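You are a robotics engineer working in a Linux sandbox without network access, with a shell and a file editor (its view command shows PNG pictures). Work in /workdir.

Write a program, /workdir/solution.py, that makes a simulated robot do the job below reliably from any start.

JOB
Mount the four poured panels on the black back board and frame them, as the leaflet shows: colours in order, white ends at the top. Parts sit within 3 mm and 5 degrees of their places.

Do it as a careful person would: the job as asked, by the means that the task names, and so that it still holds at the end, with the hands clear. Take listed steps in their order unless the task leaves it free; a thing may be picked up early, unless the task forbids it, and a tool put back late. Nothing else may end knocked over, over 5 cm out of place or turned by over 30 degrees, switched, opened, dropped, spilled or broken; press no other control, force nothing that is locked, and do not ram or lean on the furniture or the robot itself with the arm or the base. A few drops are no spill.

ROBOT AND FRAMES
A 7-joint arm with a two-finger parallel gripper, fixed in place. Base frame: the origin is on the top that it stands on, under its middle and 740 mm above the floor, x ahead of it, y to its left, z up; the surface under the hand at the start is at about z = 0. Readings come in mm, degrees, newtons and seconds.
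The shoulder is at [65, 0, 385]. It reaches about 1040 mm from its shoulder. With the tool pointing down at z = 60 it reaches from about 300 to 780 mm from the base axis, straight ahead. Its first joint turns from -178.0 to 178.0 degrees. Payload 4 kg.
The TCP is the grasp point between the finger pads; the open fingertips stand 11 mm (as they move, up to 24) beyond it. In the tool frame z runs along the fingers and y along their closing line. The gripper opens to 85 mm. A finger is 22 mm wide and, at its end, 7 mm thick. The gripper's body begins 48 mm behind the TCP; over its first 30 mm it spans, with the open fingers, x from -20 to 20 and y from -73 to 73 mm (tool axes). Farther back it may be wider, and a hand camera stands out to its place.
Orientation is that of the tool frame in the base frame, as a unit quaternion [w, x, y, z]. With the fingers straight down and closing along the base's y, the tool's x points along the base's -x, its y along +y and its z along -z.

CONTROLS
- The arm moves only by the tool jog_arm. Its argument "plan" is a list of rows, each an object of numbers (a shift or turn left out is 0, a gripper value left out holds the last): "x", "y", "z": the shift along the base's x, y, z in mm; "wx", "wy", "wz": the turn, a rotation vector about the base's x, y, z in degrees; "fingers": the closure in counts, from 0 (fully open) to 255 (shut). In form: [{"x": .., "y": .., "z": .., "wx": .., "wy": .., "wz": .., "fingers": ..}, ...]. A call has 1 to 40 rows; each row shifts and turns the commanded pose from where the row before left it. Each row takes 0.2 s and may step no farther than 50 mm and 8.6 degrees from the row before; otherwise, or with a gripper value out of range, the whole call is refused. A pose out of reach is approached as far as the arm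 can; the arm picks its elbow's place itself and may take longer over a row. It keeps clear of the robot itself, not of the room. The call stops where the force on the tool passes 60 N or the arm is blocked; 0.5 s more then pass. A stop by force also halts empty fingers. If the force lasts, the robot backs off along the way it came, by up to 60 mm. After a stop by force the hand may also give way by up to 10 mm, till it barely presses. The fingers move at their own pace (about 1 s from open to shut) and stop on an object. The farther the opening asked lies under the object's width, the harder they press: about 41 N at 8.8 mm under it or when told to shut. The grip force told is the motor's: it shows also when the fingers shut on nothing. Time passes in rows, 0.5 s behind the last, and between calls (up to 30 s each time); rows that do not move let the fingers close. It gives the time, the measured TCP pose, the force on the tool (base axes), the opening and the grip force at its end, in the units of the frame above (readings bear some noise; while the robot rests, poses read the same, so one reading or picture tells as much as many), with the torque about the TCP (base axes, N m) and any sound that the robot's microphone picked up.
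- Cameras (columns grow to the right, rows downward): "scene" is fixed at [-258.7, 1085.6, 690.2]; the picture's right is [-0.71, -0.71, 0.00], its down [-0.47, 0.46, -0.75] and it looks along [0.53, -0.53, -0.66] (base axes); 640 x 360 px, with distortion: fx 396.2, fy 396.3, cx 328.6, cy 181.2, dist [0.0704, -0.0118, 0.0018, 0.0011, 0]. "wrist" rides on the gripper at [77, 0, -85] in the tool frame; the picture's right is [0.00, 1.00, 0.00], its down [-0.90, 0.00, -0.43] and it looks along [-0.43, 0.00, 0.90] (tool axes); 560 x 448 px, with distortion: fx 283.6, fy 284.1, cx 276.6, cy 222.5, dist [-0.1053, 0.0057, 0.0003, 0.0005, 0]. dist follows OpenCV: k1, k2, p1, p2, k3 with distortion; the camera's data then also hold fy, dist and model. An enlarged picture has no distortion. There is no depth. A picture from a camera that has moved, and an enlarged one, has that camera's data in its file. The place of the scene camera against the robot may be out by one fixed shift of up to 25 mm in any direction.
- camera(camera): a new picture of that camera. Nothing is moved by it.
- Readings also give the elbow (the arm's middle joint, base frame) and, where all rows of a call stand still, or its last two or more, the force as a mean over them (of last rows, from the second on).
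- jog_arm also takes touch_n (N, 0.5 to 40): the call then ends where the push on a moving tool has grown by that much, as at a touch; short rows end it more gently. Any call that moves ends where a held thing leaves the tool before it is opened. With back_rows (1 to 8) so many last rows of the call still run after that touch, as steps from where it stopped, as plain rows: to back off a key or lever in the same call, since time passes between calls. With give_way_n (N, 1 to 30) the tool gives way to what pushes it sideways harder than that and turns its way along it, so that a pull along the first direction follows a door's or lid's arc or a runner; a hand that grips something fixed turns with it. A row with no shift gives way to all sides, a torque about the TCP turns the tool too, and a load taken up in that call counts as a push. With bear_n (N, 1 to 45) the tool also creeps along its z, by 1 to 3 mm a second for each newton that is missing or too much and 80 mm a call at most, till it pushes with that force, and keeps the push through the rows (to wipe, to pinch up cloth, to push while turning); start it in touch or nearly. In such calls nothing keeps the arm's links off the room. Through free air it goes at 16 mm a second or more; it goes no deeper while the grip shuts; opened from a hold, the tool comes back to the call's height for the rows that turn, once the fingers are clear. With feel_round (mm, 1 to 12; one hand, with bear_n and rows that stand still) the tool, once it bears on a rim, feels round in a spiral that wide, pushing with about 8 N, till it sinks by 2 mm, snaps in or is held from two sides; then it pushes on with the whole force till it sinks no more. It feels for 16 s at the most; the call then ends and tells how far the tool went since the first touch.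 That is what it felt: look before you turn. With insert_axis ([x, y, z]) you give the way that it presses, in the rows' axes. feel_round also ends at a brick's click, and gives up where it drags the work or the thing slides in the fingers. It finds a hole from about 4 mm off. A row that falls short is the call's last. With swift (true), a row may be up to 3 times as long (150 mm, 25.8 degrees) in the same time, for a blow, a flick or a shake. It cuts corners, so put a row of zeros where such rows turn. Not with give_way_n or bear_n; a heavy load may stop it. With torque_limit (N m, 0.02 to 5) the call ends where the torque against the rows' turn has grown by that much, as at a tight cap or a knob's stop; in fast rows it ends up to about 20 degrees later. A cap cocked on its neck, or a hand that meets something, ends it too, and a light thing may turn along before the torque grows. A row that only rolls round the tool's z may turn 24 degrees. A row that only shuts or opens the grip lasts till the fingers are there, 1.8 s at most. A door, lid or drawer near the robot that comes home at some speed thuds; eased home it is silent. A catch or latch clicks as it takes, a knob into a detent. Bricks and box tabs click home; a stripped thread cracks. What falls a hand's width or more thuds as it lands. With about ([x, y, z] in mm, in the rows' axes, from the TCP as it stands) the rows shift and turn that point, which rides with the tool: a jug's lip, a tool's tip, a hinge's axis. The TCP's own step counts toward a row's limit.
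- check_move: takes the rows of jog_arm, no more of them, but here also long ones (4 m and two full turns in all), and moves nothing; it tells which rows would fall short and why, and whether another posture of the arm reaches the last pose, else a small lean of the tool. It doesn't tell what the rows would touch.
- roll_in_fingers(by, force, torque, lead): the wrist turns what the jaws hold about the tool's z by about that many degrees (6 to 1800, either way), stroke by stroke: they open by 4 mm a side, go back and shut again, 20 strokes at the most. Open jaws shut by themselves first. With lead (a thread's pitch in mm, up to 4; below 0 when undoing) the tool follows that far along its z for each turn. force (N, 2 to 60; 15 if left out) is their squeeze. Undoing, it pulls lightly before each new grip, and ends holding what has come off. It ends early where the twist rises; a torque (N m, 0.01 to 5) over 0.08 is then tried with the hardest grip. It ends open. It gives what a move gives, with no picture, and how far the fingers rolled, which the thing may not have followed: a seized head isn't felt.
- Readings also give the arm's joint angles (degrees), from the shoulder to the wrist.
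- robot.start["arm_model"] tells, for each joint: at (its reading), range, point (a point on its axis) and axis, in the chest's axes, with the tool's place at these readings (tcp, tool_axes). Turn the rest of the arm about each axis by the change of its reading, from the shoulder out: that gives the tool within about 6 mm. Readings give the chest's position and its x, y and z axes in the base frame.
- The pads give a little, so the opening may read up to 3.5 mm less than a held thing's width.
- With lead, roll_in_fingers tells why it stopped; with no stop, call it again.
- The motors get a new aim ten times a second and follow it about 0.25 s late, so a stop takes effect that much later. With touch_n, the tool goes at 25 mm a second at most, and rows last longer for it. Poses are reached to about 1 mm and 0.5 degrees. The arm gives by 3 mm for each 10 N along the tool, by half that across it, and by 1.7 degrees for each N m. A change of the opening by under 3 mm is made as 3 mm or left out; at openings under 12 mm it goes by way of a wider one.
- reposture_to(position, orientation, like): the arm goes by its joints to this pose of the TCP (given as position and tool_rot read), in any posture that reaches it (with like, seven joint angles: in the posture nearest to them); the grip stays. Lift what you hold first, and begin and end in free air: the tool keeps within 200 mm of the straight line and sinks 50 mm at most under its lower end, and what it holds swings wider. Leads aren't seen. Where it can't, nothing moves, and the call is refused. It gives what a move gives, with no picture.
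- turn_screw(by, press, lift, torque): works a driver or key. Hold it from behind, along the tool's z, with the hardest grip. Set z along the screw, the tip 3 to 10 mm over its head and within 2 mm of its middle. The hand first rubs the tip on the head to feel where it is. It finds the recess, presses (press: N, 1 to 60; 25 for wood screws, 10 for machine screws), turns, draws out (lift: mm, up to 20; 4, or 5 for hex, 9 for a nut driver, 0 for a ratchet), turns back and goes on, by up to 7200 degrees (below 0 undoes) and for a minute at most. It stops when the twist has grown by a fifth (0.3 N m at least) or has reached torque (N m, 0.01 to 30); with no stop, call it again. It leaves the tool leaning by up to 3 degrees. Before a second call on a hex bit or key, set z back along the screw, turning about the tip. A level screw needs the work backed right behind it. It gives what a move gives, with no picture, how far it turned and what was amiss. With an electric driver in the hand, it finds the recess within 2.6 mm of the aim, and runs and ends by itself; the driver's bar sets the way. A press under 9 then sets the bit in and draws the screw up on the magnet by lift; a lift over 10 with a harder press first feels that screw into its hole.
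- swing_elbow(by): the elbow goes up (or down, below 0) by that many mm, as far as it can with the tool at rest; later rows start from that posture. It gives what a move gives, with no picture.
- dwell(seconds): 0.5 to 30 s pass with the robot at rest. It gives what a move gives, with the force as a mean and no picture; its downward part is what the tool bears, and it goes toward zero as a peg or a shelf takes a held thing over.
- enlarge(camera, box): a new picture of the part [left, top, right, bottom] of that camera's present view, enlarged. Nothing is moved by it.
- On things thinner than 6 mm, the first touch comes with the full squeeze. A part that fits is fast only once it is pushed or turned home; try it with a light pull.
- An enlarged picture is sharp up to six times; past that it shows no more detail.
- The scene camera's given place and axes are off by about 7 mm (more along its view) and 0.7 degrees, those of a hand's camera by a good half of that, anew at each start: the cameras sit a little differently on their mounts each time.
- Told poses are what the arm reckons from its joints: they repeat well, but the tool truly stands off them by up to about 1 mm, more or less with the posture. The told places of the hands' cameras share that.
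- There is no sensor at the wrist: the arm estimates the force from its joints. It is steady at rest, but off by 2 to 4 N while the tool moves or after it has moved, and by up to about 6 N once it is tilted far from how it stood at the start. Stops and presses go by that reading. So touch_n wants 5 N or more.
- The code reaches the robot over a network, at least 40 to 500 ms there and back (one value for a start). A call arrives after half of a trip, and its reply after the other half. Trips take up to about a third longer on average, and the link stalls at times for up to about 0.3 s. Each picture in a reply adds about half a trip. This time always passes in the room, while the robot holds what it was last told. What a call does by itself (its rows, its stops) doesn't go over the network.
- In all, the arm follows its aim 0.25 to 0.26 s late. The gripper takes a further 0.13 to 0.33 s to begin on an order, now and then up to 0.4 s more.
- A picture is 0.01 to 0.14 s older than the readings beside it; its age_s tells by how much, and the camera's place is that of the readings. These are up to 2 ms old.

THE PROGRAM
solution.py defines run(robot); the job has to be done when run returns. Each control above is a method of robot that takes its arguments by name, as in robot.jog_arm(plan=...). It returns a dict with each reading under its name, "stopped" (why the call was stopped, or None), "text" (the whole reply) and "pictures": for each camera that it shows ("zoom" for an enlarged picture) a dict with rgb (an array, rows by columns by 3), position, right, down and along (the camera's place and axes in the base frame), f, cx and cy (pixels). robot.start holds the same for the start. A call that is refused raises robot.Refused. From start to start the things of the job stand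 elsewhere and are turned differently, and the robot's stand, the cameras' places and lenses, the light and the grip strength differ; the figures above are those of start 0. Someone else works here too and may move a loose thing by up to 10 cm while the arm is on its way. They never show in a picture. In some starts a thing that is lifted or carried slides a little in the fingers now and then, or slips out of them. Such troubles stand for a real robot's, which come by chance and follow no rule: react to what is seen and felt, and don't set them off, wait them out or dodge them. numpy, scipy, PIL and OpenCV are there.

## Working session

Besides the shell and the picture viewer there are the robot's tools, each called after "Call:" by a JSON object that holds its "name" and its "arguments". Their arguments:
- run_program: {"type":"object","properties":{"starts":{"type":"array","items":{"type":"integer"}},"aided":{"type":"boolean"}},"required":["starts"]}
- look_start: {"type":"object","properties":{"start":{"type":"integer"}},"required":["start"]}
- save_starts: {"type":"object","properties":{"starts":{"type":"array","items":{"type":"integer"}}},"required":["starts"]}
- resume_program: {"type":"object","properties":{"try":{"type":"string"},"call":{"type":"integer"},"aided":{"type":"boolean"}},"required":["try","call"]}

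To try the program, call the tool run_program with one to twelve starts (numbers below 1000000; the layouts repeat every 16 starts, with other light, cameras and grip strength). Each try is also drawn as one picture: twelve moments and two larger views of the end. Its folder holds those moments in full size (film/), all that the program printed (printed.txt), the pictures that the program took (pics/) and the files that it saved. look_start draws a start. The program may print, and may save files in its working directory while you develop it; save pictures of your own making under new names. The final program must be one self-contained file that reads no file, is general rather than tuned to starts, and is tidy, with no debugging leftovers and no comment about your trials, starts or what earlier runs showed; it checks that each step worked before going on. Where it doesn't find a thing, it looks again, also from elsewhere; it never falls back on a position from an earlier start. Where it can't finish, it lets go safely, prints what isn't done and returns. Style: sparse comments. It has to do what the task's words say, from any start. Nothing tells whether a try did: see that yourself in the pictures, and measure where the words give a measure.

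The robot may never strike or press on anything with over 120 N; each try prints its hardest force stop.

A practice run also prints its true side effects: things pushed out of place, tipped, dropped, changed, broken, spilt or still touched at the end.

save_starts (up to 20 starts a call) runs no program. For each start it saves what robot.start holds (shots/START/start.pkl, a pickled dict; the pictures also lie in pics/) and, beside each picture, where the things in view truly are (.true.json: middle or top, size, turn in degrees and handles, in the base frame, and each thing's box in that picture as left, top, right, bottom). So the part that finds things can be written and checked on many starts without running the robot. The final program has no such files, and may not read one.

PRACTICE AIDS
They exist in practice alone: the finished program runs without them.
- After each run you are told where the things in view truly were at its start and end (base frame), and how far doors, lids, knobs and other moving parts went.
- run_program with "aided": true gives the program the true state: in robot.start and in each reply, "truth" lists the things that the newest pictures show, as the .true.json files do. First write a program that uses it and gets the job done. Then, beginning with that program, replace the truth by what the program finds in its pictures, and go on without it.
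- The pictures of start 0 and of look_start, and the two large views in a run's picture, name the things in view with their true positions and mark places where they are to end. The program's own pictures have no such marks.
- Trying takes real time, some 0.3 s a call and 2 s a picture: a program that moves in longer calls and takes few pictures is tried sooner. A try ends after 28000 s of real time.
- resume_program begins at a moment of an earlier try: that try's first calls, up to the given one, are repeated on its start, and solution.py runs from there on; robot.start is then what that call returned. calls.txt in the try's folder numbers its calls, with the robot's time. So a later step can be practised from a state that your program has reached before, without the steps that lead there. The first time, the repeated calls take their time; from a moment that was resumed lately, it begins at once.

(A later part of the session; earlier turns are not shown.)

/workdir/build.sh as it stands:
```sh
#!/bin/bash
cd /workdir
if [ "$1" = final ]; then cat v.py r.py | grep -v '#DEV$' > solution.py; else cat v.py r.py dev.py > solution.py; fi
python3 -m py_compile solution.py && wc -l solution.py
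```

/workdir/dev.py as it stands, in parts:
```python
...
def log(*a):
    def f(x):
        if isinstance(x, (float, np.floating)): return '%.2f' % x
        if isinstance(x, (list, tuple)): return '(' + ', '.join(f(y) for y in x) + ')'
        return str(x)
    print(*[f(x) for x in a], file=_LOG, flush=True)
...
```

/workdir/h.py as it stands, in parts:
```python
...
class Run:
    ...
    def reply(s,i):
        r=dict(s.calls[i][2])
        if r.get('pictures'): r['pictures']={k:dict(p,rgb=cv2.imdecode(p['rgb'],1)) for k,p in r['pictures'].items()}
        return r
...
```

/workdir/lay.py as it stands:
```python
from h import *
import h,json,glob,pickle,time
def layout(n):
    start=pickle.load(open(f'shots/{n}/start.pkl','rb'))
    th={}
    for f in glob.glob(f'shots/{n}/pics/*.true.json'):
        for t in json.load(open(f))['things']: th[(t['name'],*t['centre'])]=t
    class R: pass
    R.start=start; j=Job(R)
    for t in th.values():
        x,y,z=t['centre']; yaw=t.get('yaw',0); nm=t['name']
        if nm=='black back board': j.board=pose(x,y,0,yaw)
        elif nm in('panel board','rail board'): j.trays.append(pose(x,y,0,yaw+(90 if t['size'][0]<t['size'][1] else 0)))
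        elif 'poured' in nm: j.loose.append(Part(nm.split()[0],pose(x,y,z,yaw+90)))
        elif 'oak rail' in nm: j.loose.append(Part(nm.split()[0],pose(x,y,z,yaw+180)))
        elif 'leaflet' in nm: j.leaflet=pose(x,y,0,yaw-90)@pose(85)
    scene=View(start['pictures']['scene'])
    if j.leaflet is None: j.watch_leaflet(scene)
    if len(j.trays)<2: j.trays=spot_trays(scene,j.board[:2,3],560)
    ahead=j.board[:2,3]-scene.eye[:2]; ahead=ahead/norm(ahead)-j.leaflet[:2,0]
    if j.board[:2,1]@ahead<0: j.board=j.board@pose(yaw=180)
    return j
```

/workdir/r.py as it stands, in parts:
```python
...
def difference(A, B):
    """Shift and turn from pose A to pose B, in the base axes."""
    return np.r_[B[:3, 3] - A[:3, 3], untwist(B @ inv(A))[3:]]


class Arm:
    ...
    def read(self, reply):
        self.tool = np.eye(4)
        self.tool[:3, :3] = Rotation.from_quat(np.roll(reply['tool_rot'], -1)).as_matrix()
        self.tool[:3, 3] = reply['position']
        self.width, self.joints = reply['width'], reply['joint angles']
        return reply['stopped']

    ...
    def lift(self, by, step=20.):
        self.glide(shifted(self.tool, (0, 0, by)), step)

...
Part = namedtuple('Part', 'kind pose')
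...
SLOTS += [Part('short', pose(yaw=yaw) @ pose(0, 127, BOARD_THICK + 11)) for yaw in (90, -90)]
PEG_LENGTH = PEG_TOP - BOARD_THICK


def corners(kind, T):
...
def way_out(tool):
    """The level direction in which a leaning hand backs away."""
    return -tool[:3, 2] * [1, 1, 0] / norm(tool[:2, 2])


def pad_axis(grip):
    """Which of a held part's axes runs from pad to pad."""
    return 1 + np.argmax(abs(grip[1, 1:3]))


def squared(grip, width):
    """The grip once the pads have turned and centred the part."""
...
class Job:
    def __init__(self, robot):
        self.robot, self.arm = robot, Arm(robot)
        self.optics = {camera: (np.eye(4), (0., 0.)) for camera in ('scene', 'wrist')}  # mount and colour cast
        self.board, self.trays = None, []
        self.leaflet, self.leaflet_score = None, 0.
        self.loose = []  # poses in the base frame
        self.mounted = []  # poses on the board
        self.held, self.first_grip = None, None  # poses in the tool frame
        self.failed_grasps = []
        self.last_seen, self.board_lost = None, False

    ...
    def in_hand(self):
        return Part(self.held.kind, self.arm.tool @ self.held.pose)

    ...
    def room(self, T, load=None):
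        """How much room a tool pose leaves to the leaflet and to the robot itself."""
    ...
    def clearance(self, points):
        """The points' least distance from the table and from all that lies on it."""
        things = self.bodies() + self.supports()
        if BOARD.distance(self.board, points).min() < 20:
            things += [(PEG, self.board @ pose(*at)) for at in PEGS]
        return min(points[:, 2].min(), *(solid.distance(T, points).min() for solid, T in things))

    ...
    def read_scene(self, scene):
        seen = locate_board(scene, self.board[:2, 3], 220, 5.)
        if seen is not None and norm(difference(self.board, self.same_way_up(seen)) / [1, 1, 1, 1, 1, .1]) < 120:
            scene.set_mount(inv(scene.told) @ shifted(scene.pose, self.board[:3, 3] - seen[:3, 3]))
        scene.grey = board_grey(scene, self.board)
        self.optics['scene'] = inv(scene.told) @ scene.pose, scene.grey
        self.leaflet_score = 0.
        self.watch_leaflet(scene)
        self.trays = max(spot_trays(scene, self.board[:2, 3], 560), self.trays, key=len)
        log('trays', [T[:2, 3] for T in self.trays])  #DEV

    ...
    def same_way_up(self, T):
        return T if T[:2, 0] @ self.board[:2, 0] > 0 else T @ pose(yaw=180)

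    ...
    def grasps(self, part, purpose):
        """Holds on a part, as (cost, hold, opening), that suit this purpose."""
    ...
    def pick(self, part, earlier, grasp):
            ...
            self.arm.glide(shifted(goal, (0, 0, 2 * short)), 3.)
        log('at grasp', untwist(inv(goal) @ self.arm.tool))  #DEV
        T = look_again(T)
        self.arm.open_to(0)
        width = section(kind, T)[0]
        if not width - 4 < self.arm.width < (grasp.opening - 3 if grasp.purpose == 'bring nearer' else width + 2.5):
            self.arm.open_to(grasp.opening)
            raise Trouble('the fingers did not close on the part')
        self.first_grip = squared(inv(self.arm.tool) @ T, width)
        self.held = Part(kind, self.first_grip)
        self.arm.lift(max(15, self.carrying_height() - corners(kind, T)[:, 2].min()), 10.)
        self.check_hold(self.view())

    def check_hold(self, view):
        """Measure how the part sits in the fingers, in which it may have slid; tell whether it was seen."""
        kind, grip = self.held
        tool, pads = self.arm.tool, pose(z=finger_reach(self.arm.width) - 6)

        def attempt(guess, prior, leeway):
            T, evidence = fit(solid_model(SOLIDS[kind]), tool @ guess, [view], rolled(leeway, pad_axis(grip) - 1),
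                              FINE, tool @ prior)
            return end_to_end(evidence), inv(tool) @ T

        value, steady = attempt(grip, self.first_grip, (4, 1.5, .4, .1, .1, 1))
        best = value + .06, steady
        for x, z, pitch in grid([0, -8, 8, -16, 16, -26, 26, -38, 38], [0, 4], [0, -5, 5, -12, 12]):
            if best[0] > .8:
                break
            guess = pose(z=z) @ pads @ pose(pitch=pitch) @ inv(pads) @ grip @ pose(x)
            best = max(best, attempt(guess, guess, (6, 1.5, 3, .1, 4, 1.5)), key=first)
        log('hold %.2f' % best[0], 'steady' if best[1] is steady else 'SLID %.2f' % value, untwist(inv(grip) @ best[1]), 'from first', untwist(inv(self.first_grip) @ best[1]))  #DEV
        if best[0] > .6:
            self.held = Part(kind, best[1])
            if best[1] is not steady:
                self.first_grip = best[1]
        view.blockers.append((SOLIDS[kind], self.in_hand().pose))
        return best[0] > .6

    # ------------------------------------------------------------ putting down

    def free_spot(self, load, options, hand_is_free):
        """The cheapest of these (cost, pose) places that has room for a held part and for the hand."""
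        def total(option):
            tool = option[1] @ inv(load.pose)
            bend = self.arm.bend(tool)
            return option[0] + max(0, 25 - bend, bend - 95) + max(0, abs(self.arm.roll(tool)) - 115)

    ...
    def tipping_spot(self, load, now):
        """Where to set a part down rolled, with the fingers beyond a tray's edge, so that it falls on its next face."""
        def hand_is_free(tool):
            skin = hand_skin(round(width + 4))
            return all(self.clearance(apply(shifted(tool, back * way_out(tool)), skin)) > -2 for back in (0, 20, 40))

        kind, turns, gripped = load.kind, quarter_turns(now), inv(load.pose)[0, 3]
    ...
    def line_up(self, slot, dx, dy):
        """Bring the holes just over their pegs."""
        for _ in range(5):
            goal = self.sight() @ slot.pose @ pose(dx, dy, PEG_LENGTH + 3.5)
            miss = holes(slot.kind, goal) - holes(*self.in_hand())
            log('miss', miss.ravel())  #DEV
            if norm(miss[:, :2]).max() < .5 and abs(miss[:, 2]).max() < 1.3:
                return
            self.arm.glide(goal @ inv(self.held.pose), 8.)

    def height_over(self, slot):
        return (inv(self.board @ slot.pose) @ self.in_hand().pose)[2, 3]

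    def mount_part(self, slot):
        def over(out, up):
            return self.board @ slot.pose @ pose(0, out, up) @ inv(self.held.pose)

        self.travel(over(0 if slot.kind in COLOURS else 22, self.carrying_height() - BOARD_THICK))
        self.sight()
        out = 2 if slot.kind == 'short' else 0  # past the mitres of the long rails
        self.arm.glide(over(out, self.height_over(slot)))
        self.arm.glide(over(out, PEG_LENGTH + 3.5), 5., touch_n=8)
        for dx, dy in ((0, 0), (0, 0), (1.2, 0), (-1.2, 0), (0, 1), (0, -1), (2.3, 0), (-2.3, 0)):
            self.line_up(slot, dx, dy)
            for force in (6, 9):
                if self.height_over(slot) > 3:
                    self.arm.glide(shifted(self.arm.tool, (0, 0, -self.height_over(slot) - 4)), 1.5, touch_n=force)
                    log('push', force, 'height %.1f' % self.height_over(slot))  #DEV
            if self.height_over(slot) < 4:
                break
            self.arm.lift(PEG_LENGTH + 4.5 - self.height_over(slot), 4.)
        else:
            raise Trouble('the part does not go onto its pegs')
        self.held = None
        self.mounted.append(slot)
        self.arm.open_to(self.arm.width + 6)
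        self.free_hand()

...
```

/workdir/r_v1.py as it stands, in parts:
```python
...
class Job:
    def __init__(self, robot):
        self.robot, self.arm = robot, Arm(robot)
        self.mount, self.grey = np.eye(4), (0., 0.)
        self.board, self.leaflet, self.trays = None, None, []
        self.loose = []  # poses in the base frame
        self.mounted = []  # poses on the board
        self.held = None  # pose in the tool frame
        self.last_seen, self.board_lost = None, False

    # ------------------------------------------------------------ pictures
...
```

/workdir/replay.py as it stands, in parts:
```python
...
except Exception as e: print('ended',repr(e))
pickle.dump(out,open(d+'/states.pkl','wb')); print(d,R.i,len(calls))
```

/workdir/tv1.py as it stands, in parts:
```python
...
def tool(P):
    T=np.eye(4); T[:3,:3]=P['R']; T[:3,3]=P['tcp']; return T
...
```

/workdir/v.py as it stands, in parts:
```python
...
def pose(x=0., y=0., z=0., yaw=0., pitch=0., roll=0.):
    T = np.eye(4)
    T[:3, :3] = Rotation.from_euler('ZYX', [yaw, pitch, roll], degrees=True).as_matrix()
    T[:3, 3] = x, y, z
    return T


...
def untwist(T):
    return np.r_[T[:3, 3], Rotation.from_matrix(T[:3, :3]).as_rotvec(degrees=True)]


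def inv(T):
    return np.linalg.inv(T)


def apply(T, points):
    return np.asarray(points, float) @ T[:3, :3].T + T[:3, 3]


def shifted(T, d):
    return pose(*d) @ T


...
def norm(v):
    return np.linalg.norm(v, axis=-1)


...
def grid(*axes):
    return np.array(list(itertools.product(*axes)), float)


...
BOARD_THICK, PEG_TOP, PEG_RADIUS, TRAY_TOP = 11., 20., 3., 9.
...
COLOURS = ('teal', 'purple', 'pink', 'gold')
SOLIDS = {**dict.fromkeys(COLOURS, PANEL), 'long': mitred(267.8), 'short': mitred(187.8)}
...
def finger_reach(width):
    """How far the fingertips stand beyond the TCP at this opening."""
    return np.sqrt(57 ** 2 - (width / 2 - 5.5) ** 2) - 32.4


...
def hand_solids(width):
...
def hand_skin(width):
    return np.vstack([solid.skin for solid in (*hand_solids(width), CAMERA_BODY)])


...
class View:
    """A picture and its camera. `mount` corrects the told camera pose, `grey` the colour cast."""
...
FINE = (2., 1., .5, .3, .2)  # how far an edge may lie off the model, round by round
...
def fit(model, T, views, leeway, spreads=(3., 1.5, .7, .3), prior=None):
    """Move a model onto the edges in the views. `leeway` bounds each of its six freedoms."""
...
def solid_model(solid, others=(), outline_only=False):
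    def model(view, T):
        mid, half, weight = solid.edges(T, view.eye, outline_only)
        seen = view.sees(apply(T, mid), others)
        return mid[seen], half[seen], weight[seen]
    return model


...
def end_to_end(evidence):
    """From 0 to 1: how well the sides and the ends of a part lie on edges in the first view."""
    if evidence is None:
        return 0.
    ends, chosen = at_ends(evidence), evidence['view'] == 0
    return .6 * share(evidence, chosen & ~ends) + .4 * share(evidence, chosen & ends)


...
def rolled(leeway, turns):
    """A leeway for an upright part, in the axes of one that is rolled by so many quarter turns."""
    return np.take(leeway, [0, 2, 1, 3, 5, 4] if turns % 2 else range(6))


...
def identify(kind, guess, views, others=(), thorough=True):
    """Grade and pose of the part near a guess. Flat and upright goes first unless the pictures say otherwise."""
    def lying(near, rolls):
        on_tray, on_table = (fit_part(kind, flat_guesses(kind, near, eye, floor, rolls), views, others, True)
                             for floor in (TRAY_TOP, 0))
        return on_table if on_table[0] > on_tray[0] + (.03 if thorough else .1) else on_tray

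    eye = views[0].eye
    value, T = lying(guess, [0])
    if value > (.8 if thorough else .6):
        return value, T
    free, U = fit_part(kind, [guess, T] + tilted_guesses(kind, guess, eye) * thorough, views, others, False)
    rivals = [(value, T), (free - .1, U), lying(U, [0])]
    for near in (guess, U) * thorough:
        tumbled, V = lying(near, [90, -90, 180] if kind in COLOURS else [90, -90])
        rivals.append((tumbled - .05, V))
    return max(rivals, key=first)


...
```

```bash
cd /workdir && cat > t.py <<'E'
from h import *
import glob
def go(run,verbose=False):
    r=Run(run); S=[s for s in pickle.load(open(r.d+'/states.pkl','rb')) if s[0] in('check_hold','pick')]
    sighted=None; gaps=[]
    for k,(n,b,a) in enumerate(S):
        if n=='pick': continue
        kind,grip=b['held']; tool=b['tool']
        view=View(r.reply(b['i'])['pictures']['wrist'],*b['optics']['wrist'],[(so,tool) for so in hand_solids(round(b['width']))])
        new=k+1<len(S) and S[k+1][0]=='pick'
        if new: sighted=None
        model=solid_model(SOLIDS[kind])
        def attempt(guess,leeway,spreads=FINE):
            T,e=fit(model,guess,[view],rolled(leeway,pad_axis(grip)-1),spreads); return end_to_end(e),T
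        cur=tool@grip if new else view.pose@sighted
        vk,Tk=attempt(cur,(.02,)*6,(.3,))
        vs,Ts=attempt(cur,(2,1.5,.4,.1,.1,1))
        vd,Td=attempt(shifted(cur,(0,0,-6)),(.5,1,1,.1,.3,1))
        c=[(vk+.08 if not new else 0,Tk,'kept'),(vs,Ts,'steady'),(vd-.03,Td,'down')]
        best=max(c,key=first)
        gaps.append(vd-vs)
        if best[2]=='down' or (not new and best[2]!='kept') or vd>vs-.08 or best[0]<.6:
            print(' ',kind,'#%d'%b['i'],'new' if new else '','%.2f %.2f %.2f'%(vk,vs,vd),best[2],untwist(inv(cur)@Ts)[[0,1,2,5]],untwist(inv(cur)@Td)[[0,1,2,4]])
        sighted=inv(view.pose)@best[1]
    print('  n',len(gaps),'median gap %.2f'%np.median(gaps))
for run in sorted(glob.glob('runs/016_*')): print('==',run); go(run[5:])
E
python3 t.py | cut -c1-160; grep -h '^push' runs/01[1356]_*/log.txt | awk '{printf "%d\n", $4+10.5}' | sort -n | uniq -c | awk '{printf "%d:%d ", $2-10, $1}'
```

```text
== runs/016_start12
  long #34 new 0.07 0.69 0.68 steady [-0.27  0.92 -0.44 -0.18] [-0.35  0.77 -3.92  0.16]
  teal #60 new 0.24 0.86 0.86 steady [ 0.15  0.99  0.21 -0.13] [0.19 0.98 0.08 0.02]
  teal #62  0.92 0.92 0.92 kept [-0.03 -0.09  0.06 -0.04] [ 0.01 -0.09 -0.08  0.01]
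  teal #65  0.94 0.94 0.94 kept [-0.05 -0.06  0.16 -0.03] [-0.01 -0.06  0.02 -0.04]
  purple #87 new 0.81 0.87 0.87 steady [ 0.11 -0.18  0.44 -0.04] [ 0.15 -0.17  0.39  0.11]
  purple #89  0.82 0.82 0.81 kept [-0.05 -0.03  0.13 -0.11] [ 0.06 -0.02 -0.31  0.47]
  purple #92  0.89 0.90 0.90 kept [-0.02 -0.04  0.08 -0.09] [ 0.03 -0.03 -0.05  0.06]
  purple #94  0.89 0.90 0.90 kept [-0.03 -0.04  0.09 -0.09] [ 0.05 -0.03 -0.    0.12]
  purple #96  0.88 0.89 0.90 kept [ 0.01 -0.04  0.09 -0.08] [ 0.06 -0.03 -0.01  0.13]
  purple #98  0.89 0.89 0.90 kept [-0.04 -0.02  0.09 -0.08] [ 0.01 -0.01 -0.04  0.06]
  pink #122  0.86 0.89 0.87 kept [ 0.07  0.05 -0.14  0.1 ] [-0.46 -0.14 -1.72  0.68]
  pink #141 new 0.44 0.83 0.84 steady [ 0.45 -0.67  0.11  0.43] [ 0.47 -0.67 -0.1  -0.05]
  pink #143  0.88 0.90 0.90 kept [-0.06 -0.11 -0.02 -0.28] [ 0.01 -0.06 -0.23  0.06]
  pink #146  0.91 0.93 0.93 kept [-0.07 -0.07 -0.03 -0.18] [-0.03 -0.06 -0.18  0.04]
  pink #148  0.91 0.93 0.93 kept [-0.07 -0.07 -0.03 -0.18] [-0.03 -0.06 -0.18  0.04]
  gold #170 new 0.54 0.84 0.82 steady [ 0.29  0.72 -0.34 -0.32] [ 0.42  0.73 -0.67 -0.12]
  gold #190 new 0.68 0.80 0.83 steady [ 0.2  -0.19 -0.05  0.62] [ 0.39 -0.16 -0.82 -0.69]
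  gold #192  0.81 0.80 0.81 kept [-0.08 -0.03 -0.05 -0.  ] [-0.01 -0.04 -0.47 -0.48]
  gold #195  0.84 0.87 0.91 kept [-0.19 -0.12 -0.03 -0.08] [-0.14 -0.11 -0.49 -0.61]
  gold #197  0.83 0.85 0.87 kept [-0.12 -0.11 -0.05 -0.09] [-0.09 -0.11 -0.5  -0.58]
  long #219 new 0.07 0.76 0.69 steady [ 0.11 -1.05  0.09  0.11] [-0.15 -1.05 -3.85  0.16]
  long #221  0.83 0.86 0.84 kept [ 0.04 -0.13  0.36 -0.18] [-0.17 -0.17 -1.44  0.55]
  long #224  0.84 0.86 0.85 kept [ 0.04  0.01  0.25 -0.07] [-0.2  -0.03 -1.85  0.61]
  long #254 new 0.33 0.78 0.77 steady [-0.08 -0.13  1.17  0.01] [-0.25 -2.05  1.21 -0.  ]
  long #258  0.74 0.75 0.74 kept [-0.1  -0.5   0.11  0.05] [-0.46 -3.44  0.08 -0.06]
  long #283 new 0.47 0.75 0.73 steady [-0.41 -0.3   0.88  0.03] [-0.78 -3.52  0.93 -0.28]
  long #286  0.76 0.84 0.86 steady [ 0.11  0.28 -0.35 -0.01] [ 0.14  0.15 -0.45 -0.02]
  long #308  0.86 0.86 0.86 kept [-0.14 -0.16  0.29  0.07] [ 0.06 -0.12 -1.43 -0.51]
  long #311  0.86 0.87 0.86 kept [-0.13 -0.15  0.18  0.07] [ 0.1  -0.16 -1.73 -0.47]
  long #313  0.86 0.86 0.86 kept [-0.11 -0.16  0.17  0.08] [ 0.12 -0.17 -1.74 -0.47]
  short #337  0.83 0.84 0.82 kept [-0.17  0.06  0.26 -0.09] [-0.3   0.04 -1.45  0.27]
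  short #340  0.88 0.88 0.87 kept [-0.31  0.05  0.17 -0.07] [-0.44  0.04 -1.44  0.25]
  short #342  0.86 0.86 0.86 kept [-0.23  0.02  0.13 -0.07] [-0.35  0.03 -1.48  0.25]
  short #344  0.88 0.88 0.87 kept [-0.37  0.03  0.16 -0.06] [-0.48  0.03 -1.43  0.25]
  short #346  0.87 0.88 0.87 kept [-0.25  0.04  0.17 -0.04] [-0.38  0.02 -1.47  0.24]
  short #370  0.86 0.86 0.86 kept [-0.18  0.07 -0.01 -0.02] [-0.36  0.03 -2.01  0.22]
  short #373  0.86 0.86 0.87 kept [-0.18 -0.01  0.08 -0.01] [-0.36 -0.04 -1.82  0.24]
  short #375  0.85 0.85 0.85 kept [-0.    0.02  0.06  0.02] [-0.22 -0.04 -1.83  0.25]
  n 43 median gap -0.00
== runs/016_start15
  teal #81  0.88 0.89 0.89 kept [-0.06 -0.09  0.07 -0.17] [ 0.08 -0.11 -0.21 -0.18]
  teal #84  0.93 0.94 0.94 kept [-0.06 -0.07  0.03 -0.14] [-0.01 -0.06 -0.17 -0.07]
  teal #86  0.94 0.94 0.94 kept [-0.05 -0.06  0.01 -0.14] [ 0.   -0.06 -0.2  -0.08]
  teal #88  0.94 0.94 0.94 kept [-0.05 -0.06  0.01 -0.14] [ 0.   -0.06 -0.2  -0.08]
  teal #90  0.93 0.94 0.93 kept [-0.05 -0.05  0.01 -0.13] [ 0.   -0.05 -0.19 -0.08]
  teal #92  0.94 0.94 0.94 kept [-0.05 -0.05  0.01 -0.12] [ 0.01 -0.04 -0.19 -0.08]
  purple #120  0.87 0.86 0.79 kept [ 0.1   0.04 -0.02 -0.01] [ 0.11  0.06 -0.61 -0.05]
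  pink #142 new 0.81 0.86 0.86 steady [-0.22 -0.19  0.11 -0.13] [-0.39 -0.19 -0.59  0.27]
  pink #144  0.86 0.87 0.86 kept [ 0.15 -0.02  0.12 -0.05] [-0.08 -0.03 -0.62  0.21]
  pink #163 new 0.72 0.87 0.88 steady [-0.05 -0.42  0.21 -0.1 ] [-0.03 -0.41  0.12  0.14]
  pink #165  0.12 0.78 0.91 down [-0.69  1.27 -1.24  0.11] [ 0.09 -0.02 -6.3  -0.14]
  pink #168  0.89 0.93 0.94 kept [ 0.    0.03 -0.27  0.05] [ 0.    0.04 -0.29  0.42]
  pink #170  0.88 0.92 0.93 kept [ 0.01  0.02 -0.28  0.05] [ 0.    0.02 -0.29  0.42]
  pink #172  0.88 0.92 0.93 kept [ 0.    0.02 -0.26  0.05] [-0.    0.02 -0.26  0.42]
  pink #174  0.88 0.92 0.94 kept [ 0.01  0.02 -0.25  0.04] [ 0.    0.02 -0.25  0.42]
  pink #176  0.89 0.92 0.94 kept [ 0.01  0.01 -0.24  0.04] [-0.    0.02 -0.25  0.41]
  gold #198 new 0.36 0.81 0.80 steady [ 0.49  1.09 -0.07 -0.07] [ 0.58  1.07 -0.32 -0.12]
  gold #200  0.89 0.90 0.90 kept [-0.03 -0.08  0.14  0.1 ] [-0.01 -0.07  0.02  0.1 ]
  gold #203  0.93 0.94 0.94 kept [-0.04 -0.11  0.2   0.04] [-0.02 -0.11  0.1   0.09]
  gold #205  0.93 0.94 0.94 kept [-0.04 -0.1   0.2   0.04] [-0.02 -0.1   0.1   0.09]
  gold #207  0.93 0.94 0.94 kept [-0.04 -0.09  0.19  0.03] [-0.02 -0.09  0.1   0.09]
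  gold #209  0.93 0.94 0.94 kept [-0.05 -0.08  0.2   0.03] [-0.02 -0.08  0.1   0.09]
  long #233  0.78 0.81 0.80 kept [ 0.04 -0.5   0.11  0.42] [ 1.02  0.14 -5.12 -0.12]
  long #236  0.79 0.86 0.79 kept [-0.16 -0.36  0.05  0.29] [ 0.84  0.01 -4.75 -0.09]
  long #238  0.75 0.85 0.79 steady [-0.15 -0.47  0.04  0.38] [ 0.83 -0.02 -4.76 -0.09]
  long #266 new 0.63 0.81 0.79 steady [0.05 0.02 0.44 0.01] [-0.12 -2.06  0.6  -0.  ]
  short #382 new 0.41 0.78 0.76 steady [-0.03  0.18  0.6  -0.01] [ 0.27 -1.61  0.71  0.06]
  short #386  0.69 0.72 0.66 kept [-0.36  0.16 -0.   -0.01] [ 0.24 -2.6   0.17 -0.25]
  short #411 new 0.51 0.70 0.66 steady [0.14 0.02 0.39 0.01] [ 0.68 -2.82  0.64 -0.04]
  short #415  0.76 0.76 0.71 kept [0.03 0.04 0.05 0.01] [ 0.63 -2.98  0.35 -0.32]
  short #443  0.85 0.88 0.88 kept [ 0.34 -0.11 -0.19  0.01] [ 0.46 -1.03 -0.2   0.05]
  n 55 median gap -0.06
== runs/016_start21
  long #36  0.60 0.72 0.61 steady [ 0.32 -0.17  0.23 -0.24] [-0.09 -1.74 -1.41  0.21]
  teal #78 new 0.22 0.50 0.90 down [ 0.44 -0.87 -1.28 -0.73] [ 0.   -0.35 -4.99  0.4 ]
  teal #80  0.87 0.88 0.87 kept [-0.02 -0.07  0.    0.06] [-0.1  -0.08 -0.27  0.06]
  teal #83  0.87 0.88 0.88 kept [-0.   -0.07  0.01  0.08] [-0.14 -0.08 -0.31  0.06]
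  purple #126 new 0.74 0.84 0.84 steady [ 0.12 -0.65 -0.16 -0.41] [ 0.17 -0.63 -0.34  0.12]
  purple #128  0.79 0.86 0.86 kept [ 0.03  0.24 -0.22  0.37] [ 0.15  0.23 -0.53 -0.1 ]
  purple #131  0.83 0.91 0.91 steady [-0.01  0.24 -0.15  0.36] [ 0.07  0.24 -0.4  -0.07]
  purple #133  0.91 0.91 0.91 kept [ 0.   -0.01 -0.   -0.01] [ 0.07 -0.01 -0.24 -0.07]
  pink #157  0.83 0.83 0.80 kept [-0.   -0.04 -0.11 -0.08] [-0.35 -0.24 -1.58  0.5 ]
  pink #176 new 0.85 0.82 0.83 steady [ 0.13  0.03  0.2  -0.11] [0.16 0.03 0.11 0.11]
  pink #178  0.85 0.87 0.87 kept [-0.18  0.07  0.24  0.17] [-0.14  0.06  0.13  0.09]
  pink #181  0.91 0.92 0.92 kept [-0.17 -0.05  0.22  0.01] [-0.14 -0.05  0.12  0.1 ]
  gold #205  0.89 0.90 0.89 kept [0.07 0.05 0.15 0.03] [-0.01  0.05 -0.01 -0.03]
  gold #208  0.90 0.92 0.91 kept [ 0.08  0.07  0.17 -0.02] [ 0.03  0.07  0.05 -0.05]
  gold #210  0.90 0.91 0.91 kept [ 0.07  0.06  0.16 -0.02] [ 0.03  0.06  0.04 -0.06]
  long #234  0.85 0.85 0.84 kept [-0.11 -0.08  0.13  0.  ] [ 0.17 -0.04 -2.05 -0.44]
  long #237  0.79 0.82 0.76 kept [-0.1  -0.36  0.35  0.27] [ 1.05 -0.09 -4.41 -0.18]
  long #239  0.78 0.81 0.76 kept [-0.13 -0.32  0.27  0.28] [ 1.02 -0.14 -4.41 -0.17]
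  long #241  0.71 0.82 0.76 steady [-0.16 -0.35  0.29  0.34] [ 1.05 -0.13 -4.56 -0.16]
  long #243  0.81 0.83 0.77 kept [-0.06 -0.12  0.19  0.15] [ 1.    0.04 -4.35 -0.18]
  long #245  0.82 0.83 0.77 kept [-0.05 -0.1   0.17  0.12] [ 1.    0.04 -4.3  -0.18]
  long #274 new 0.79 0.80 0.77 steady [-0.13 -0.02 -0.29  0.01] [-0.3  -2.17 -0.12  0.08]
  long #277  0.85 0.86 0.86 kept [ 0.07  0.19 -0.22 -0.02] [ 0.04 -0.3  -0.27  0.05]
  long #297 new 0.22 0.78 0.77 steady [0.19 0.85 0.22 0.04] [ 0.41  0.92 -1.89 -0.48]
  long #317 new 0.77 0.86 0.86 steady [-0.42 -0.18  0.09 -0.14] [-0.08 -0.14 -2.1  -0.45]
  long #319  0.84 0.85 0.82 kept [-0.12 -0.08  0.26  0.01] [ 0.18 -0.02 -1.87 -0.45]
  long #322  0.86 0.85 0.85 kept [ 0.   -0.03  0.09  0.03] [ 0.27 -0.01 -2.1  -0.43]
  long #324  0.86 0.86 0.85 kept [ 0.02 -0.07  0.08  0.06] [ 0.28 -0.03 -2.04 -0.42]
  long #326  0.86 0.86 0.85 kept [ 0.02 -0.07  0.07  0.06] [ 0.27 -0.03 -2.04 -0.41]
  short #350  0.80 0.85 0.85 kept [-0.02  0.13 -0.41 -0.1 ] [-0.3   0.08 -3.35  0.16]
  short #353  0.82 0.87 0.87 kept [-0.12  0.15 -0.41 -0.04] [-0.4   0.07 -3.39  0.12]
  short #355  0.82 0.86 0.86 kept [ 0.1   0.11 -0.41 -0.06] [-0.22  0.03 -3.41  0.14]
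  short #357  0.83 0.87 0.86 kept [ 0.02  0.12 -0.39 -0.03] [-0.29  0.04 -3.39  0.13]
  short #387 new 0.71 0.75 0.73 steady [-0.11  0.29  0.13 -0.01] [ 0.15 -1.46  0.13 -0.28]
  n 48 median gap -0.02
== runs/016_start23
  short #46  0.72 0.74 0.71 kept [-0.13  0.38  0.11  0.29] [ 0.19  0.35 -1.44  0.23]
  purple #102 new 0.52 0.88 0.86 steady [-0.05 -0.75  0.1   0.03] [ 0.21 -0.67 -0.34 -0.13]
  purple #104  0.79 0.79 0.81 kept [ 0.12  0.05 -0.17  0.02] [ 0.26  0.14 -0.56 -0.37]
  purple #107  0.78 0.79 0.80 kept [-0.02  0.07 -0.1   0.08] [ 0.08  0.08 -0.47 -0.33]
  purple #109  0.77 0.78 0.79 kept [-0.    0.07 -0.12  0.08] [ 0.1   0.09 -0.48 -0.34]
  pink #131 new 0.72 0.88 0.89 steady [-0.36 -0.32 -0.03  0.17] [-0.32 -0.31 -0.22 -0.03]
  pink #133  0.87 0.87 0.87 kept [-0.11 -0.09  0.1  -0.13] [-0.09 -0.08 -0.04  0.01]
  pink #136  0.89 0.89 0.89 kept [-0.06  0.01  0.19  0.06] [-0.03  0.02 -0.   -0.13]
  pink #138  0.86 0.88 0.88 kept [-0.06  0.05  0.1   0.1 ] [-0.03  0.05 -0.09 -0.12]
  gold #160 new 0.62 0.74 0.76 steady [-0.06  0.51 -0.13 -0.04] [ 0.11  0.49 -0.56 -0.21]
  gold #162  0.84 0.87 0.87 kept [-0.12 -0.21  0.39 -0.19] [-0.07 -0.09  0.24  0.12]
  gold #165  0.87 0.89 0.89 kept [-0.11 -0.13  0.37 -0.07] [-0.1  -0.13  0.28  0.07]
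  long #225 new 0.90 0.91 0.85 steady [ 0.04 -0.03  0.32  0.06] [ 0.49  0.19 -1.91  0.37]
  short #262  0.81 0.85 0.79 kept [ 0.41 -0.06 -0.15 -0.22] [ 0.78  0.1  -1.46 -0.49]
  short #266  0.85 0.85 0.81 kept [ 0.13 -0.07 -0.16 -0.18] [ 0.58  0.12 -1.64 -0.59]
  short #268  0.80 0.80 0.78 kept [-0.23 -0.1   0.01 -0.13] [ 1.11  0.13 -1.6  -0.5 ]
  short #313 new 0.81 0.82 0.80 steady [-0.02  0.   -0.18 -0.  ] [-0.9  -2.42 -0.41  0.03]
  short #315  0.69 0.79 0.78 steady [-0.12 -0.17  0.19  0.01] [-1.08 -2.72 -0.02  0.26]
  short #340 new 0.75 0.79 0.76 steady [-0.31  0.08 -0.05  0.  ] [-0.79 -2.36  0.21  0.06]
  short #343  0.83 0.84 0.84 kept [ 0.04 -0.09 -0.12 -0.  ] [-0.21 -1.17 -0.08 -0.05]
  short #363 new 0.80 0.85 0.85 steady [ 0.17 -0.22 -0.08  0.08] [ 0.48 -0.17 -0.72 -0.06]
  short #365  0.86 0.82 0.85 kept [-0.14 -0.08  0.03 -0.06] [ 0.34 -0.01 -0.77 -0.24]
  short #368  0.86 0.86 0.84 kept [-0.11 -0.09  0.06 -0.06] [ 0.42  0.   -0.96 -0.18]
  short #372  0.77 0.78 0.76 kept [-0.38 -0.11  0.21 -0.06] [ 0.15 -0.04 -0.57 -0.21]
  short #374  0.78 0.79 0.77 kept [-0.13 -0.08  0.07 -0.06] [ 0.44  0.02 -0.99 -0.2 ]
  n 47 median gap -0.05
== runs/016_start24
  long #37  0.72 0.72 0.70 kept [ 0.04  0.01 -0.08  0.05] [-0.02 -0.11 -2.18  0.04]
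  teal #62  0.88 0.88 0.87 kept [ 0.07 -0.04 -0.21  0.01] [-0.1  -0.06 -0.6   0.11]
  teal #65  0.88 0.89 0.88 kept [ 0.1  -0.03 -0.19 -0.01] [-0.05 -0.03 -0.55  0.09]
  teal #67  0.88 0.89 0.88 kept [ 0.09 -0.03 -0.19 -0.01] [-0.06 -0.03 -0.56  0.09]
  teal #69  0.88 0.89 0.88 kept [ 0.09 -0.02 -0.18 -0.02] [-0.03 -0.03 -0.52  0.08]
  purple #91 new 0.22 0.77 0.79 steady [ 0.4   0.99  0.11 -0.13] [ 0.19  0.99 -0.35  0.59]
  purple #93  0.75 0.89 0.90 steady [-0.48  0.02 -0.37  0.05] [-0.44  0.04 -1.05  0.45]
  purple #96  0.91 0.92 0.91 kept [-0.   -0.01  0.09  0.01] [ 0.03  0.01 -0.38  0.22]
  purple #98  0.91 0.92 0.91 kept [-0.   -0.01  0.07  0.01] [ 0.03  0.   -0.41  0.23]
  purple #100  0.91 0.92 0.91 kept [-0.   -0.01  0.06  0.01] [ 0.03  0.   -0.41  0.22]
  purple #102  0.91 0.92 0.91 kept [ 0.01 -0.01  0.05  0.01] [ 0.04  0.   -0.43  0.21]
  pink #124 new 0.27 0.90 0.90 steady [ 0.5   0.95  0.18 -0.2 ] [ 0.45  0.97 -0.25  0.4 ]
  pink #126  0.89 0.90 0.91 kept [-0.09 -0.07  0.01  0.01] [-0.1  -0.01 -0.66  0.46]
  pink #129  0.94 0.95 0.94 kept [-0.09 -0.02  0.04  0.08] [-0.08 -0.01 -0.41  0.23]
  pink #131  0.94 0.95 0.94 kept [-0.09 -0.02  0.04  0.06] [-0.08 -0.01 -0.41  0.23]
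  gold #153 new 0.61 0.82 0.82 steady [-0.11  0.58 -0.34 -0.06] [-0.3   0.58 -0.98  0.38]
  gold #173 new 0.27 0.87 0.87 steady [ 0.18 -1.04 -0.27 -0.09] [ 0.28 -1.02 -0.83 -0.06]
  gold #175  0.90 0.91 0.91 kept [-0.05 -0.02 -0.02  0.2 ] [-0.02 -0.01 -0.51  0.18]
  gold #178  0.91 0.92 0.94 kept [-0.07 -0.07  0.14  0.11] [ 0.02 -0.07 -0.21 -0.18]
  gold #180  0.91 0.92 0.94 kept [-0.07 -0.06  0.13  0.11] [ 0.02 -0.07 -0.24 -0.17]
  long #208 new 0.32 0.86 0.85 steady [ 0.33 -0.24  0.76  0.02] [-0.49 -2.05  0.72  0.08]
  long #210  0.43 0.79 0.80 steady [ 3.34 -0.49 -0.04  0.03] [ 0.3  -3.77 -0.17 -0.14]
  long #235 new 0.59 0.77 0.79 steady [ 0.19  0.52  0.36 -0.04] [ 0.1  -0.83  0.3   0.16]
  long #258 new 0.28 0.80 0.78 steady [ 0.07  0.65  0.14 -0.06] [-0.22  0.77 -2.19  0.44]
  long #260  0.83 0.85 0.84 kept [-0.05 -0.34  0.2  -0.19] [-0.26 -0.17 -2.2   0.49]
  long #263  0.86 0.86 0.85 kept [0.04 0.04 0.16 0.03] [-0.24  0.02 -2.13  0.46]
  long #285 new 0.70 0.80 0.78 steady [-0.2   0.47 -0.12 -0.17] [ 0.72  0.48 -2.74 -0.59]
  long #287  0.77 0.80 0.78 kept [-0.1  -0.18  0.09  0.02] [ 0.6  -0.27 -2.26 -0.59]
  long #306 new 0.04 0.81 0.79 steady [-0.08  1.03  0.1   0.07] [ 0.18  0.89 -2.18 -0.5 ]
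  long #308  0.84 0.85 0.83 kept [-0.23 -0.1   0.3   0.02] [ 0.04 -0.09 -1.93 -0.56]
  long #311  0.85 0.85 0.83 kept [-0.17 -0.18  0.17  0.06] [ 0.1  -0.15 -2.29 -0.54]
  short #335  0.64 0.74 0.73 steady [ 0.54 -0.17 -0.49 -0.12] [ 0.25 -0.04 -3.81  0.17]
  short #338  0.76 0.77 0.75 kept [-0.22  0.05 -0.39 -0.  ] [-0.18  0.13 -3.62  0.13]
  short #340  0.76 0.77 0.77 kept [-0.07  0.06 -0.41  0.01] [-0.08  0.12 -3.6   0.13]
  short #342  0.76 0.77 0.77 kept [-0.21  0.05 -0.41  0.  ] [-0.19  0.12 -3.67  0.13]
  short #344  0.76 0.77 0.76 kept [-0.24  0.03 -0.4  -0.01] [-0.17  0.1  -3.64  0.13]
  short #348  0.69 0.72 0.72 kept [-0.19  0.04 -0.52  0.02] [-0.22  0.23 -4.67  0.01]
  short #350  0.70 0.72 0.74 kept [-0.1   0.03 -0.5   0.03] [-0.17  0.16 -4.53 -0.01]
  short #352  0.70 0.71 0.72 kept [-0.15  0.03 -0.48  0.05] [-0.16  0.16 -4.51 -0.01]
  short #356  0.70 0.70 0.73 kept [-0.09  0.04 -0.43  0.16] [-0.2   0.17 -4.55 -0.01]
  short #358  0.70 0.71 0.71 kept [-0.12  0.05 -0.45  0.15] [-0.15  0.1  -4.41 -0.04]
  short #360  0.69 0.70 0.74 kept [-0.06  0.03 -0.43  0.17] [-0.19  0.18 -4.59 -0.02]
  short #362  0.70 0.70 0.73 kept [-0.06  0.04 -0.42  0.18] [-0.18  0.18 -4.56 -0.02]
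  short #364  0.70 0.70 0.73 kept [-0.08  0.05 -0.44  0.2 ] [-0.19  0.2  -4.6  -0.02]
  short #369  0.69 0.72 0.73 kept [-0.16  0.07 -0.52  0.2 ] [-0.19  0.18 -4.59 -0.02]
  short #371  0.68 0.70 0.71 kept [-0.16  0.05 -0.44  0.19] [-0.19  0.2  -4.62 -0.02]
  short #373  0.70 0.70 0.70 kept [-0.16  0.04 -0.45  0.17] [-0.14  0.17 -4.6  -0.02]
  short #375  0.70 0.71 0.72 kept [-0.18  0.04 -0.47  0.15] [-0.2   0.18 -4.52 -0.01]
  short #377 new 0.58 0.85 0.84 steady [ 1.13 -0.09 -0.19 -0.07] [ 0.48 -0.05 -3.5   0.16]
  short #418 new 0.67 0.71 0.64 steady [-0.8   0.2   0.12 -0.19] [-1.07  0.07 -2.42 -0.2 ]
  short #420  0.87 0.86 0.83 kept [ 0.29 -0.07  0.34  0.1 ] [-0.1  -0.14 -1.47 -0.44]
  short #423  0.89 0.90 0.85 kept [ 0.28 -0.12  0.42  0.14] [-0.1  -0.18 -1.32 -0.37]
  short #425  0.88 0.90 0.84 kept [ 0.07 -0.12  0.37  0.15] [-0.33 -0.18 -1.32 -0.27]
  short #427  0.90 0.88 0.84 kept [ 0.22 -0.11  0.37  0.13] [-0.18 -0.18 -1.36 -0.34]
  n 58 median gap -0.01
== runs/016_start25
  long #33 new 0.26 0.60 0.61 steady [ 0.05 -0.79 -0.1  -0.04] [-0.09 -0.27 -4.85  0.08]
  long #36  0.59 0.58 0.59 kept [-0.17  0.23  0.04  0.16] [-0.05  0.06 -1.93  0.07]
  short #61 new 0.59 0.74 0.72 steady [-0.11 -0.28  0.05 -0.17] [-0.79 -0.49 -2.73 -0.31]
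  short #65  0.77 0.77 0.78 kept [-0.05  0.08  0.01 -0.15] [-0.62 -0.16 -1.86 -0.21]
  teal #88  0.87 0.90 0.83 kept [ 0.25 -0.1   0.19  0.12] [ 0.22 -0.14 -0.85 -0.84]
  teal #93  0.88 0.91 0.91 kept [ 0.18 -0.08  0.23  0.12] [ 0.16 -0.09  0.12 -0.12]
  purple #122 new 0.72 0.79 0.79 steady [ 0.53  0.09 -0.03  0.01] [ 0.56  0.1  -0.2   0.04]
  purple #124  0.76 0.84 0.84 kept [-0.33 -0.03  0.03 -0.04] [-0.28 -0.02 -0.17  0.01]
  purple #127  0.85 0.89 0.91 kept [-0.28 -0.01  0.09  0.01] [-0.24 -0.   -0.1  -0.04]
  purple #129  0.86 0.90 0.89 kept [-0.28 -0.02  0.1   0.  ] [-0.22 -0.02 -0.08 -0.03]
  pink #151 new 0.71 0.78 0.78 steady [-0.   -0.34 -0.28 -0.09] [ 0.05 -0.27 -0.53  0.12]
  pink #153  0.86 0.88 0.88 kept [-0.22 -0.16  0.37 -0.15] [-0.21 -0.15  0.32  0.19]
  pink #156  0.90 0.93 0.93 kept [-0.2   0.06  0.27  0.14] [-0.18  0.07  0.21  0.17]
  pink #158  0.91 0.94 0.94 kept [-0.2   0.04  0.3   0.11] [-0.18  0.04  0.24  0.18]
  pink #160  0.90 0.93 0.93 kept [-0.19  0.03  0.29  0.11] [-0.17  0.03  0.23  0.18]
  pink #162  0.91 0.93 0.93 kept [-0.19  0.04  0.29  0.1 ] [-0.18  0.04  0.24  0.19]
  pink #164  0.91 0.94 0.94 kept [-0.18  0.03  0.31  0.09] [-0.17  0.03  0.26  0.18]
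  gold #186 new 0.38 0.73 0.74 steady [-0.08  0.89 -0.32  0.12] [ 0.03  0.89 -0.7  -0.23]
  gold #188  0.80 0.83 0.84 kept [-0.25 -0.2   0.49 -0.15] [-0.21 -0.14  0.46  0.27]
  gold #191  0.86 0.91 0.91 kept [-0.31 -0.15  0.49 -0.11] [-0.28 -0.15  0.44  0.13]
  long #219 new 0.74 0.82 0.82 steady [-0.28 -0.23 -0.45  0.01] [-0.89 -2.53 -0.64  0.1 ]
  long #221  0.75 0.78 0.76 kept [ 0.14  0.08 -0.21 -0.01] [-0.49 -1.94 -0.36 -0.02]
  long #284  0.67 0.68 0.62 kept [ 0.2   0.36 -0.01  0.36] [ 0.15  0.94 -4.47  0.14]
  long #288  0.66 0.67 0.64 kept [ 0.2   0.38 -0.07  0.34] [ 0.07  0.96 -4.61  0.15]
  long #293  0.57 0.66 0.64 steady [ 0.61  0.69 -0.08  0.7 ] [ 0.24  1.12 -5.    0.04]
  long #322 new 0.27 0.76 0.77 steady [-0.09 -0.7  -0.16 -0.19] [ 0.82 -0.84 -2.78 -0.53]
  long #324 new 0.72 0.74 0.73 steady [ 0.12 -0.27 -0.17  0.07] [ 0.88 -0.42 -2.75 -0.56]
  long #389  0.74 0.74 0.68 kept [ 0.03  0.18 -0.09  0.09] [ 0.1   0.52 -3.46  0.19]
  long #394  0.74 0.74 0.68 kept [ 0.15  0.14 -0.11  0.07] [ 0.1   0.67 -4.09  0.19]
  long #396  0.74 0.74 0.67 kept [ 0.14  0.15 -0.1   0.1 ] [ 0.05  0.69 -4.11  0.18]
  long #402  0.64 0.69 0.67 kept [ 0.49  0.39 -0.07  0.4 ] [ 0.19  0.96 -4.84  0.08]
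  long #404  0.64 0.69 0.68 kept [ 0.47  0.37 -0.1   0.39] [ 0.14  0.99 -4.87  0.09]
  short #428 new 0.60 0.76 0.71 steady [ 0.05  0.46 -0.1   0.16] [-0.82  0.72 -3.63  0.1 ]
  short #430  0.84 0.83 0.80 kept [-0.22  0.08  0.04 -0.08] [-1.    0.36 -3.03  0.21]
  short #433  0.82 0.82 0.78 kept [-0.13  0.08  0.07 -0.09] [-0.93  0.36 -3.    0.19]
  short #435  0.78 0.78 0.74 kept [-0.25  0.09  0.08 -0.08] [-0.97  0.39 -2.98  0.2 ]
  short #437  0.74 0.78 0.70 kept [-0.63  0.05  0.08 -0.1 ] [-1.09  0.35 -2.85  0.21]
  short #439  0.78 0.78 0.74 kept [-0.3   0.06  0.08 -0.08] [-1.    0.36 -2.93  0.2 ]
  short #441  0.78 0.78 0.74 kept [-0.29  0.06  0.07 -0.08] [-1.    0.33 -2.92  0.2 ]
  short #470 new 0.73 0.77 0.74 steady [ 0.34 -0.12 -0.22  0.  ] [ 0.95 -2.9  -0.49  0.07]
  short #473  0.80 0.82 0.84 kept [-0.01  0.15  0.1  -0.  ] [ 0.9  -3.15 -0.56  0.19]
  n 63 median gap -0.04
0:89 1:73 2:17 3:5 4:5 5:2 8:2 9:5 10:2 11:6 13:2 
```

```bash
cd /workdir && python3 - <<'E'
v=open('v.py').read(); r=open('r.py').read()
def sub(s,a,b):
    assert s.count(a)==1,(s.count(a),a); return s.replace(a,b)
a=r.index("        kind, grip = self.held\n        tool, pads"); b=r.index("    # ------------------------------------------------------------ putting down")
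r=r[:a]+'''        def attempt(guess, leeway, spreads=FINE):
            T, evidence = fit(solid_model(SOLIDS[kind]), guess, [view], rolled(leeway, pad_axis(grip) - 1), spreads)
            return end_to_end(evidence), T

        kind, grip = self.held
        before = self.in_hand().pose if self.sighted is None else view.pose @ self.sighted
        best = attempt(before, (2, 1.5, .4, .1, .1, 1))
        sunk, T = attempt(shifted(before, (0, 0, -6)), (.5, 1, 1, .1, .3, 1))
        how = 'steady %.2f sunk %.2f' % (best[0], sunk)  #DEV
        if self.sighted is not None:
            kept = attempt(before, [.02] * 6, [.3])[0]
            how += ' kept %.2f' % kept  #DEV
            best = max(best, (kept + .08, before), key=first)
            sunk += .13 * (kept < sunk - .2)
        best = max(best, (sunk - .1, T), key=first)
        pads = self.arm.tool @ pose(z=finger_reach(self.arm.width) - 6)
        for x, z, pitch in grid([0, -8, 8, -16, 16, -26, 26, -38, 38], [0, 5], [0, -5, 5, -12, 12]):
            if best[0] < .66:
                guess = pads @ pose(z=z, pitch=pitch) @ inv(pads) @ before @ pose(x)
                value, T = attempt(guess, (6, 1.5, 3, .1, 4, 1.5))
                best = max(best, (value - .14, T), key=first)
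        log('hold %.2f' % best[0], how, 'SLID' * int(abs(untwist(inv(before) @ best[1])).max() > 1.7), untwist(inv(before) @ best[1]))  #DEV
        if best[0] > .5:
            self.held, self.sighted = Part(kind, inv(self.arm.tool) @ best[1]), inv(view.pose) @ best[1]
        view.blockers.append((SOLIDS[kind], self.in_hand().pose))
        return best[0] > .5

'''+r[b:]
r=sub(r,"        self.held, self.first_grip = None, None  # poses in the tool frame\n","        self.held = None  # pose in the tool frame\n        self.sighted = None  # the held part's pose in the wrist camera's frame\n")
r=sub(r,'''        self.first_grip = squared(inv(self.arm.tool) @ T, width)
        self.held = Part(kind, self.first_grip)
''','''        self.held, self.sighted = Part(kind, squared(inv(self.arm.tool) @ T, width)), None
''')
r=sub(r,"PEG_LENGTH = PEG_TOP - BOARD_THICK\n","PEG_LENGTH = PEG_TOP - BOARD_THICK\nHOVER = PEG_LENGTH + 6.5  # clears the pegs even if the part has sunk in the fingers\n")
r=sub(r,"pose(dx, dy, PEG_LENGTH + 3.5)","pose(dx, dy, HOVER)")
r=sub(r,"over(out, PEG_LENGTH + 3.5)","over(out, HOVER)")
r=sub(r,'''            if self.height_over(slot) < 4:
                break
            self.arm.lift(PEG_LENGTH + 4.5 - self.height_over(slot), 4.)
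''','''            if self.height_over(slot) < PEG_LENGTH - 1.5:
                break
            self.arm.lift(HOVER + 1 - self.height_over(slot), 4.)
''')
r=sub(r,"if self.height_over(slot) > 3:","if self.height_over(slot) > 3:")
r=sub(r,'''        if seen is not None and norm(difference(self.board, self.same_way_up(seen)) / [1, 1, 1, 1, 1, .1]) < 120:
''','''        if seen is not None and norm(difference(self.board, self.same_way_up(seen)) * [1, 1, 1, 0, 0, 10]) < 120:
''')
r=sub(r,'''            skin = hand_skin(round(width + 4))
            return all(self.clearance(apply(shifted(tool, back * way_out(tool)), skin)) > -2 for back in (0, 20, 40))
''','''            skin = apply(tool, hand_skin(round(width + 4)))
            swept = np.vstack([skin + back * way_out(tool) for back in (0, 20, 40)])
            swept[:, 2] = swept[:, 2].clip(min=5)  # it skims the table in any case
            return abs(self.arm.roll(tool)) < 135 and self.room(tool) > 15 and self.clearance(swept) > 4
''')
v=sub(v,"    for near in (guess, U) * thorough:\n","    for near in (guess, U)[:1 + thorough]:\n")
open('v.py','w').write(v); open('r.py','w').write(r)
E
./build.sh; cat > t.py <<'E'
from lay import *
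import h,os
h._LOG=open(os.devnull,'w')
for n in range(16):
    j=layout(n); rails=[p for p in j.loose if p.kind not in COLOURS]
    s='%2d'%n
    for kind in ('long','short'):
      for keep in (0,1):
        j.loose=[p for p in rails if p.kind=='short'][:2 if kind=='long' else 1]+([p for p in rails if p.kind=='long'][:1] if kind=='long' else []) if keep else []
        for roll in (90,-90):
            T=j.board@pose(0,0,19,0,0,roll); res=[]
            for cost,hold,opening in j.grasps(Part(kind,T),'turn over'):
                if cost<1:
                    try: res.append('%d'%j.tipping_spot(Part(kind,inv(hold)),T)[0])
                    except Trouble: res.append('--')
            s+=' '+'/'.join(res)
        s+=' |'
    print(s,flush=True)
E
time python3 t.py
```

```text
1600 solution.py
 0 --/-- --/-- | --/-- --/-- | --/-- --/-- | --/-- --/-- |
 1 10/-- --/10 | --/-- --/-- | 10/-- --/10 | 10/-- --/10 |
 2 7/7 7/7 | --/7 7/-- | 7/7 7/7 | 7/7 7/7 |
 3 13/7 7/13 | --/7 7/-- | 13/7 7/13 | 13/7 7/13 |
 4 9/6 6/9 | --/6 6/-- | 9/6 6/9 | 9/6 6/9 |
 5 --/7 7/-- | --/7 7/-- | --/7 7/-- | --/7 7/-- |
 6 --/-- --/-- | --/-- --/-- | --/-- --/-- | --/-- --/-- |
 7 87/13 13/9 | --/13 13/-- | 9/13 13/87 | 9/13 13/87 |
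 8 10/14 14/10 | --/14 14/-- | 10/14 14/10 | 10/14 14/10 |
 9 10/13 13/10 | 89/13 13/89 | 10/13 13/10 | 10/13 13/10 |
10 --/7 7/-- | --/7 7/-- | --/7 7/-- | --/7 7/-- |
11 11/6 6/11 | --/6 6/-- | 11/6 6/11 | 11/6 6/11 |
12 13/8 8/13 | --/8 8/-- | 13/8 8/13 | 13/8 8/13 |
13 11/-- --/11 | --/-- --/-- | 11/-- --/11 | 11/-- --/11 |
14 8/12 12/8 | --/12 12/-- | 8/12 12/8 | 8/12 12/8 |
15 7/7 7/7 | 7/7 7/7 | 7/7 7/7 | 7/7 7/7 |
real	0m26.747s
user	0m26.444s
sys	0m0.464s
```

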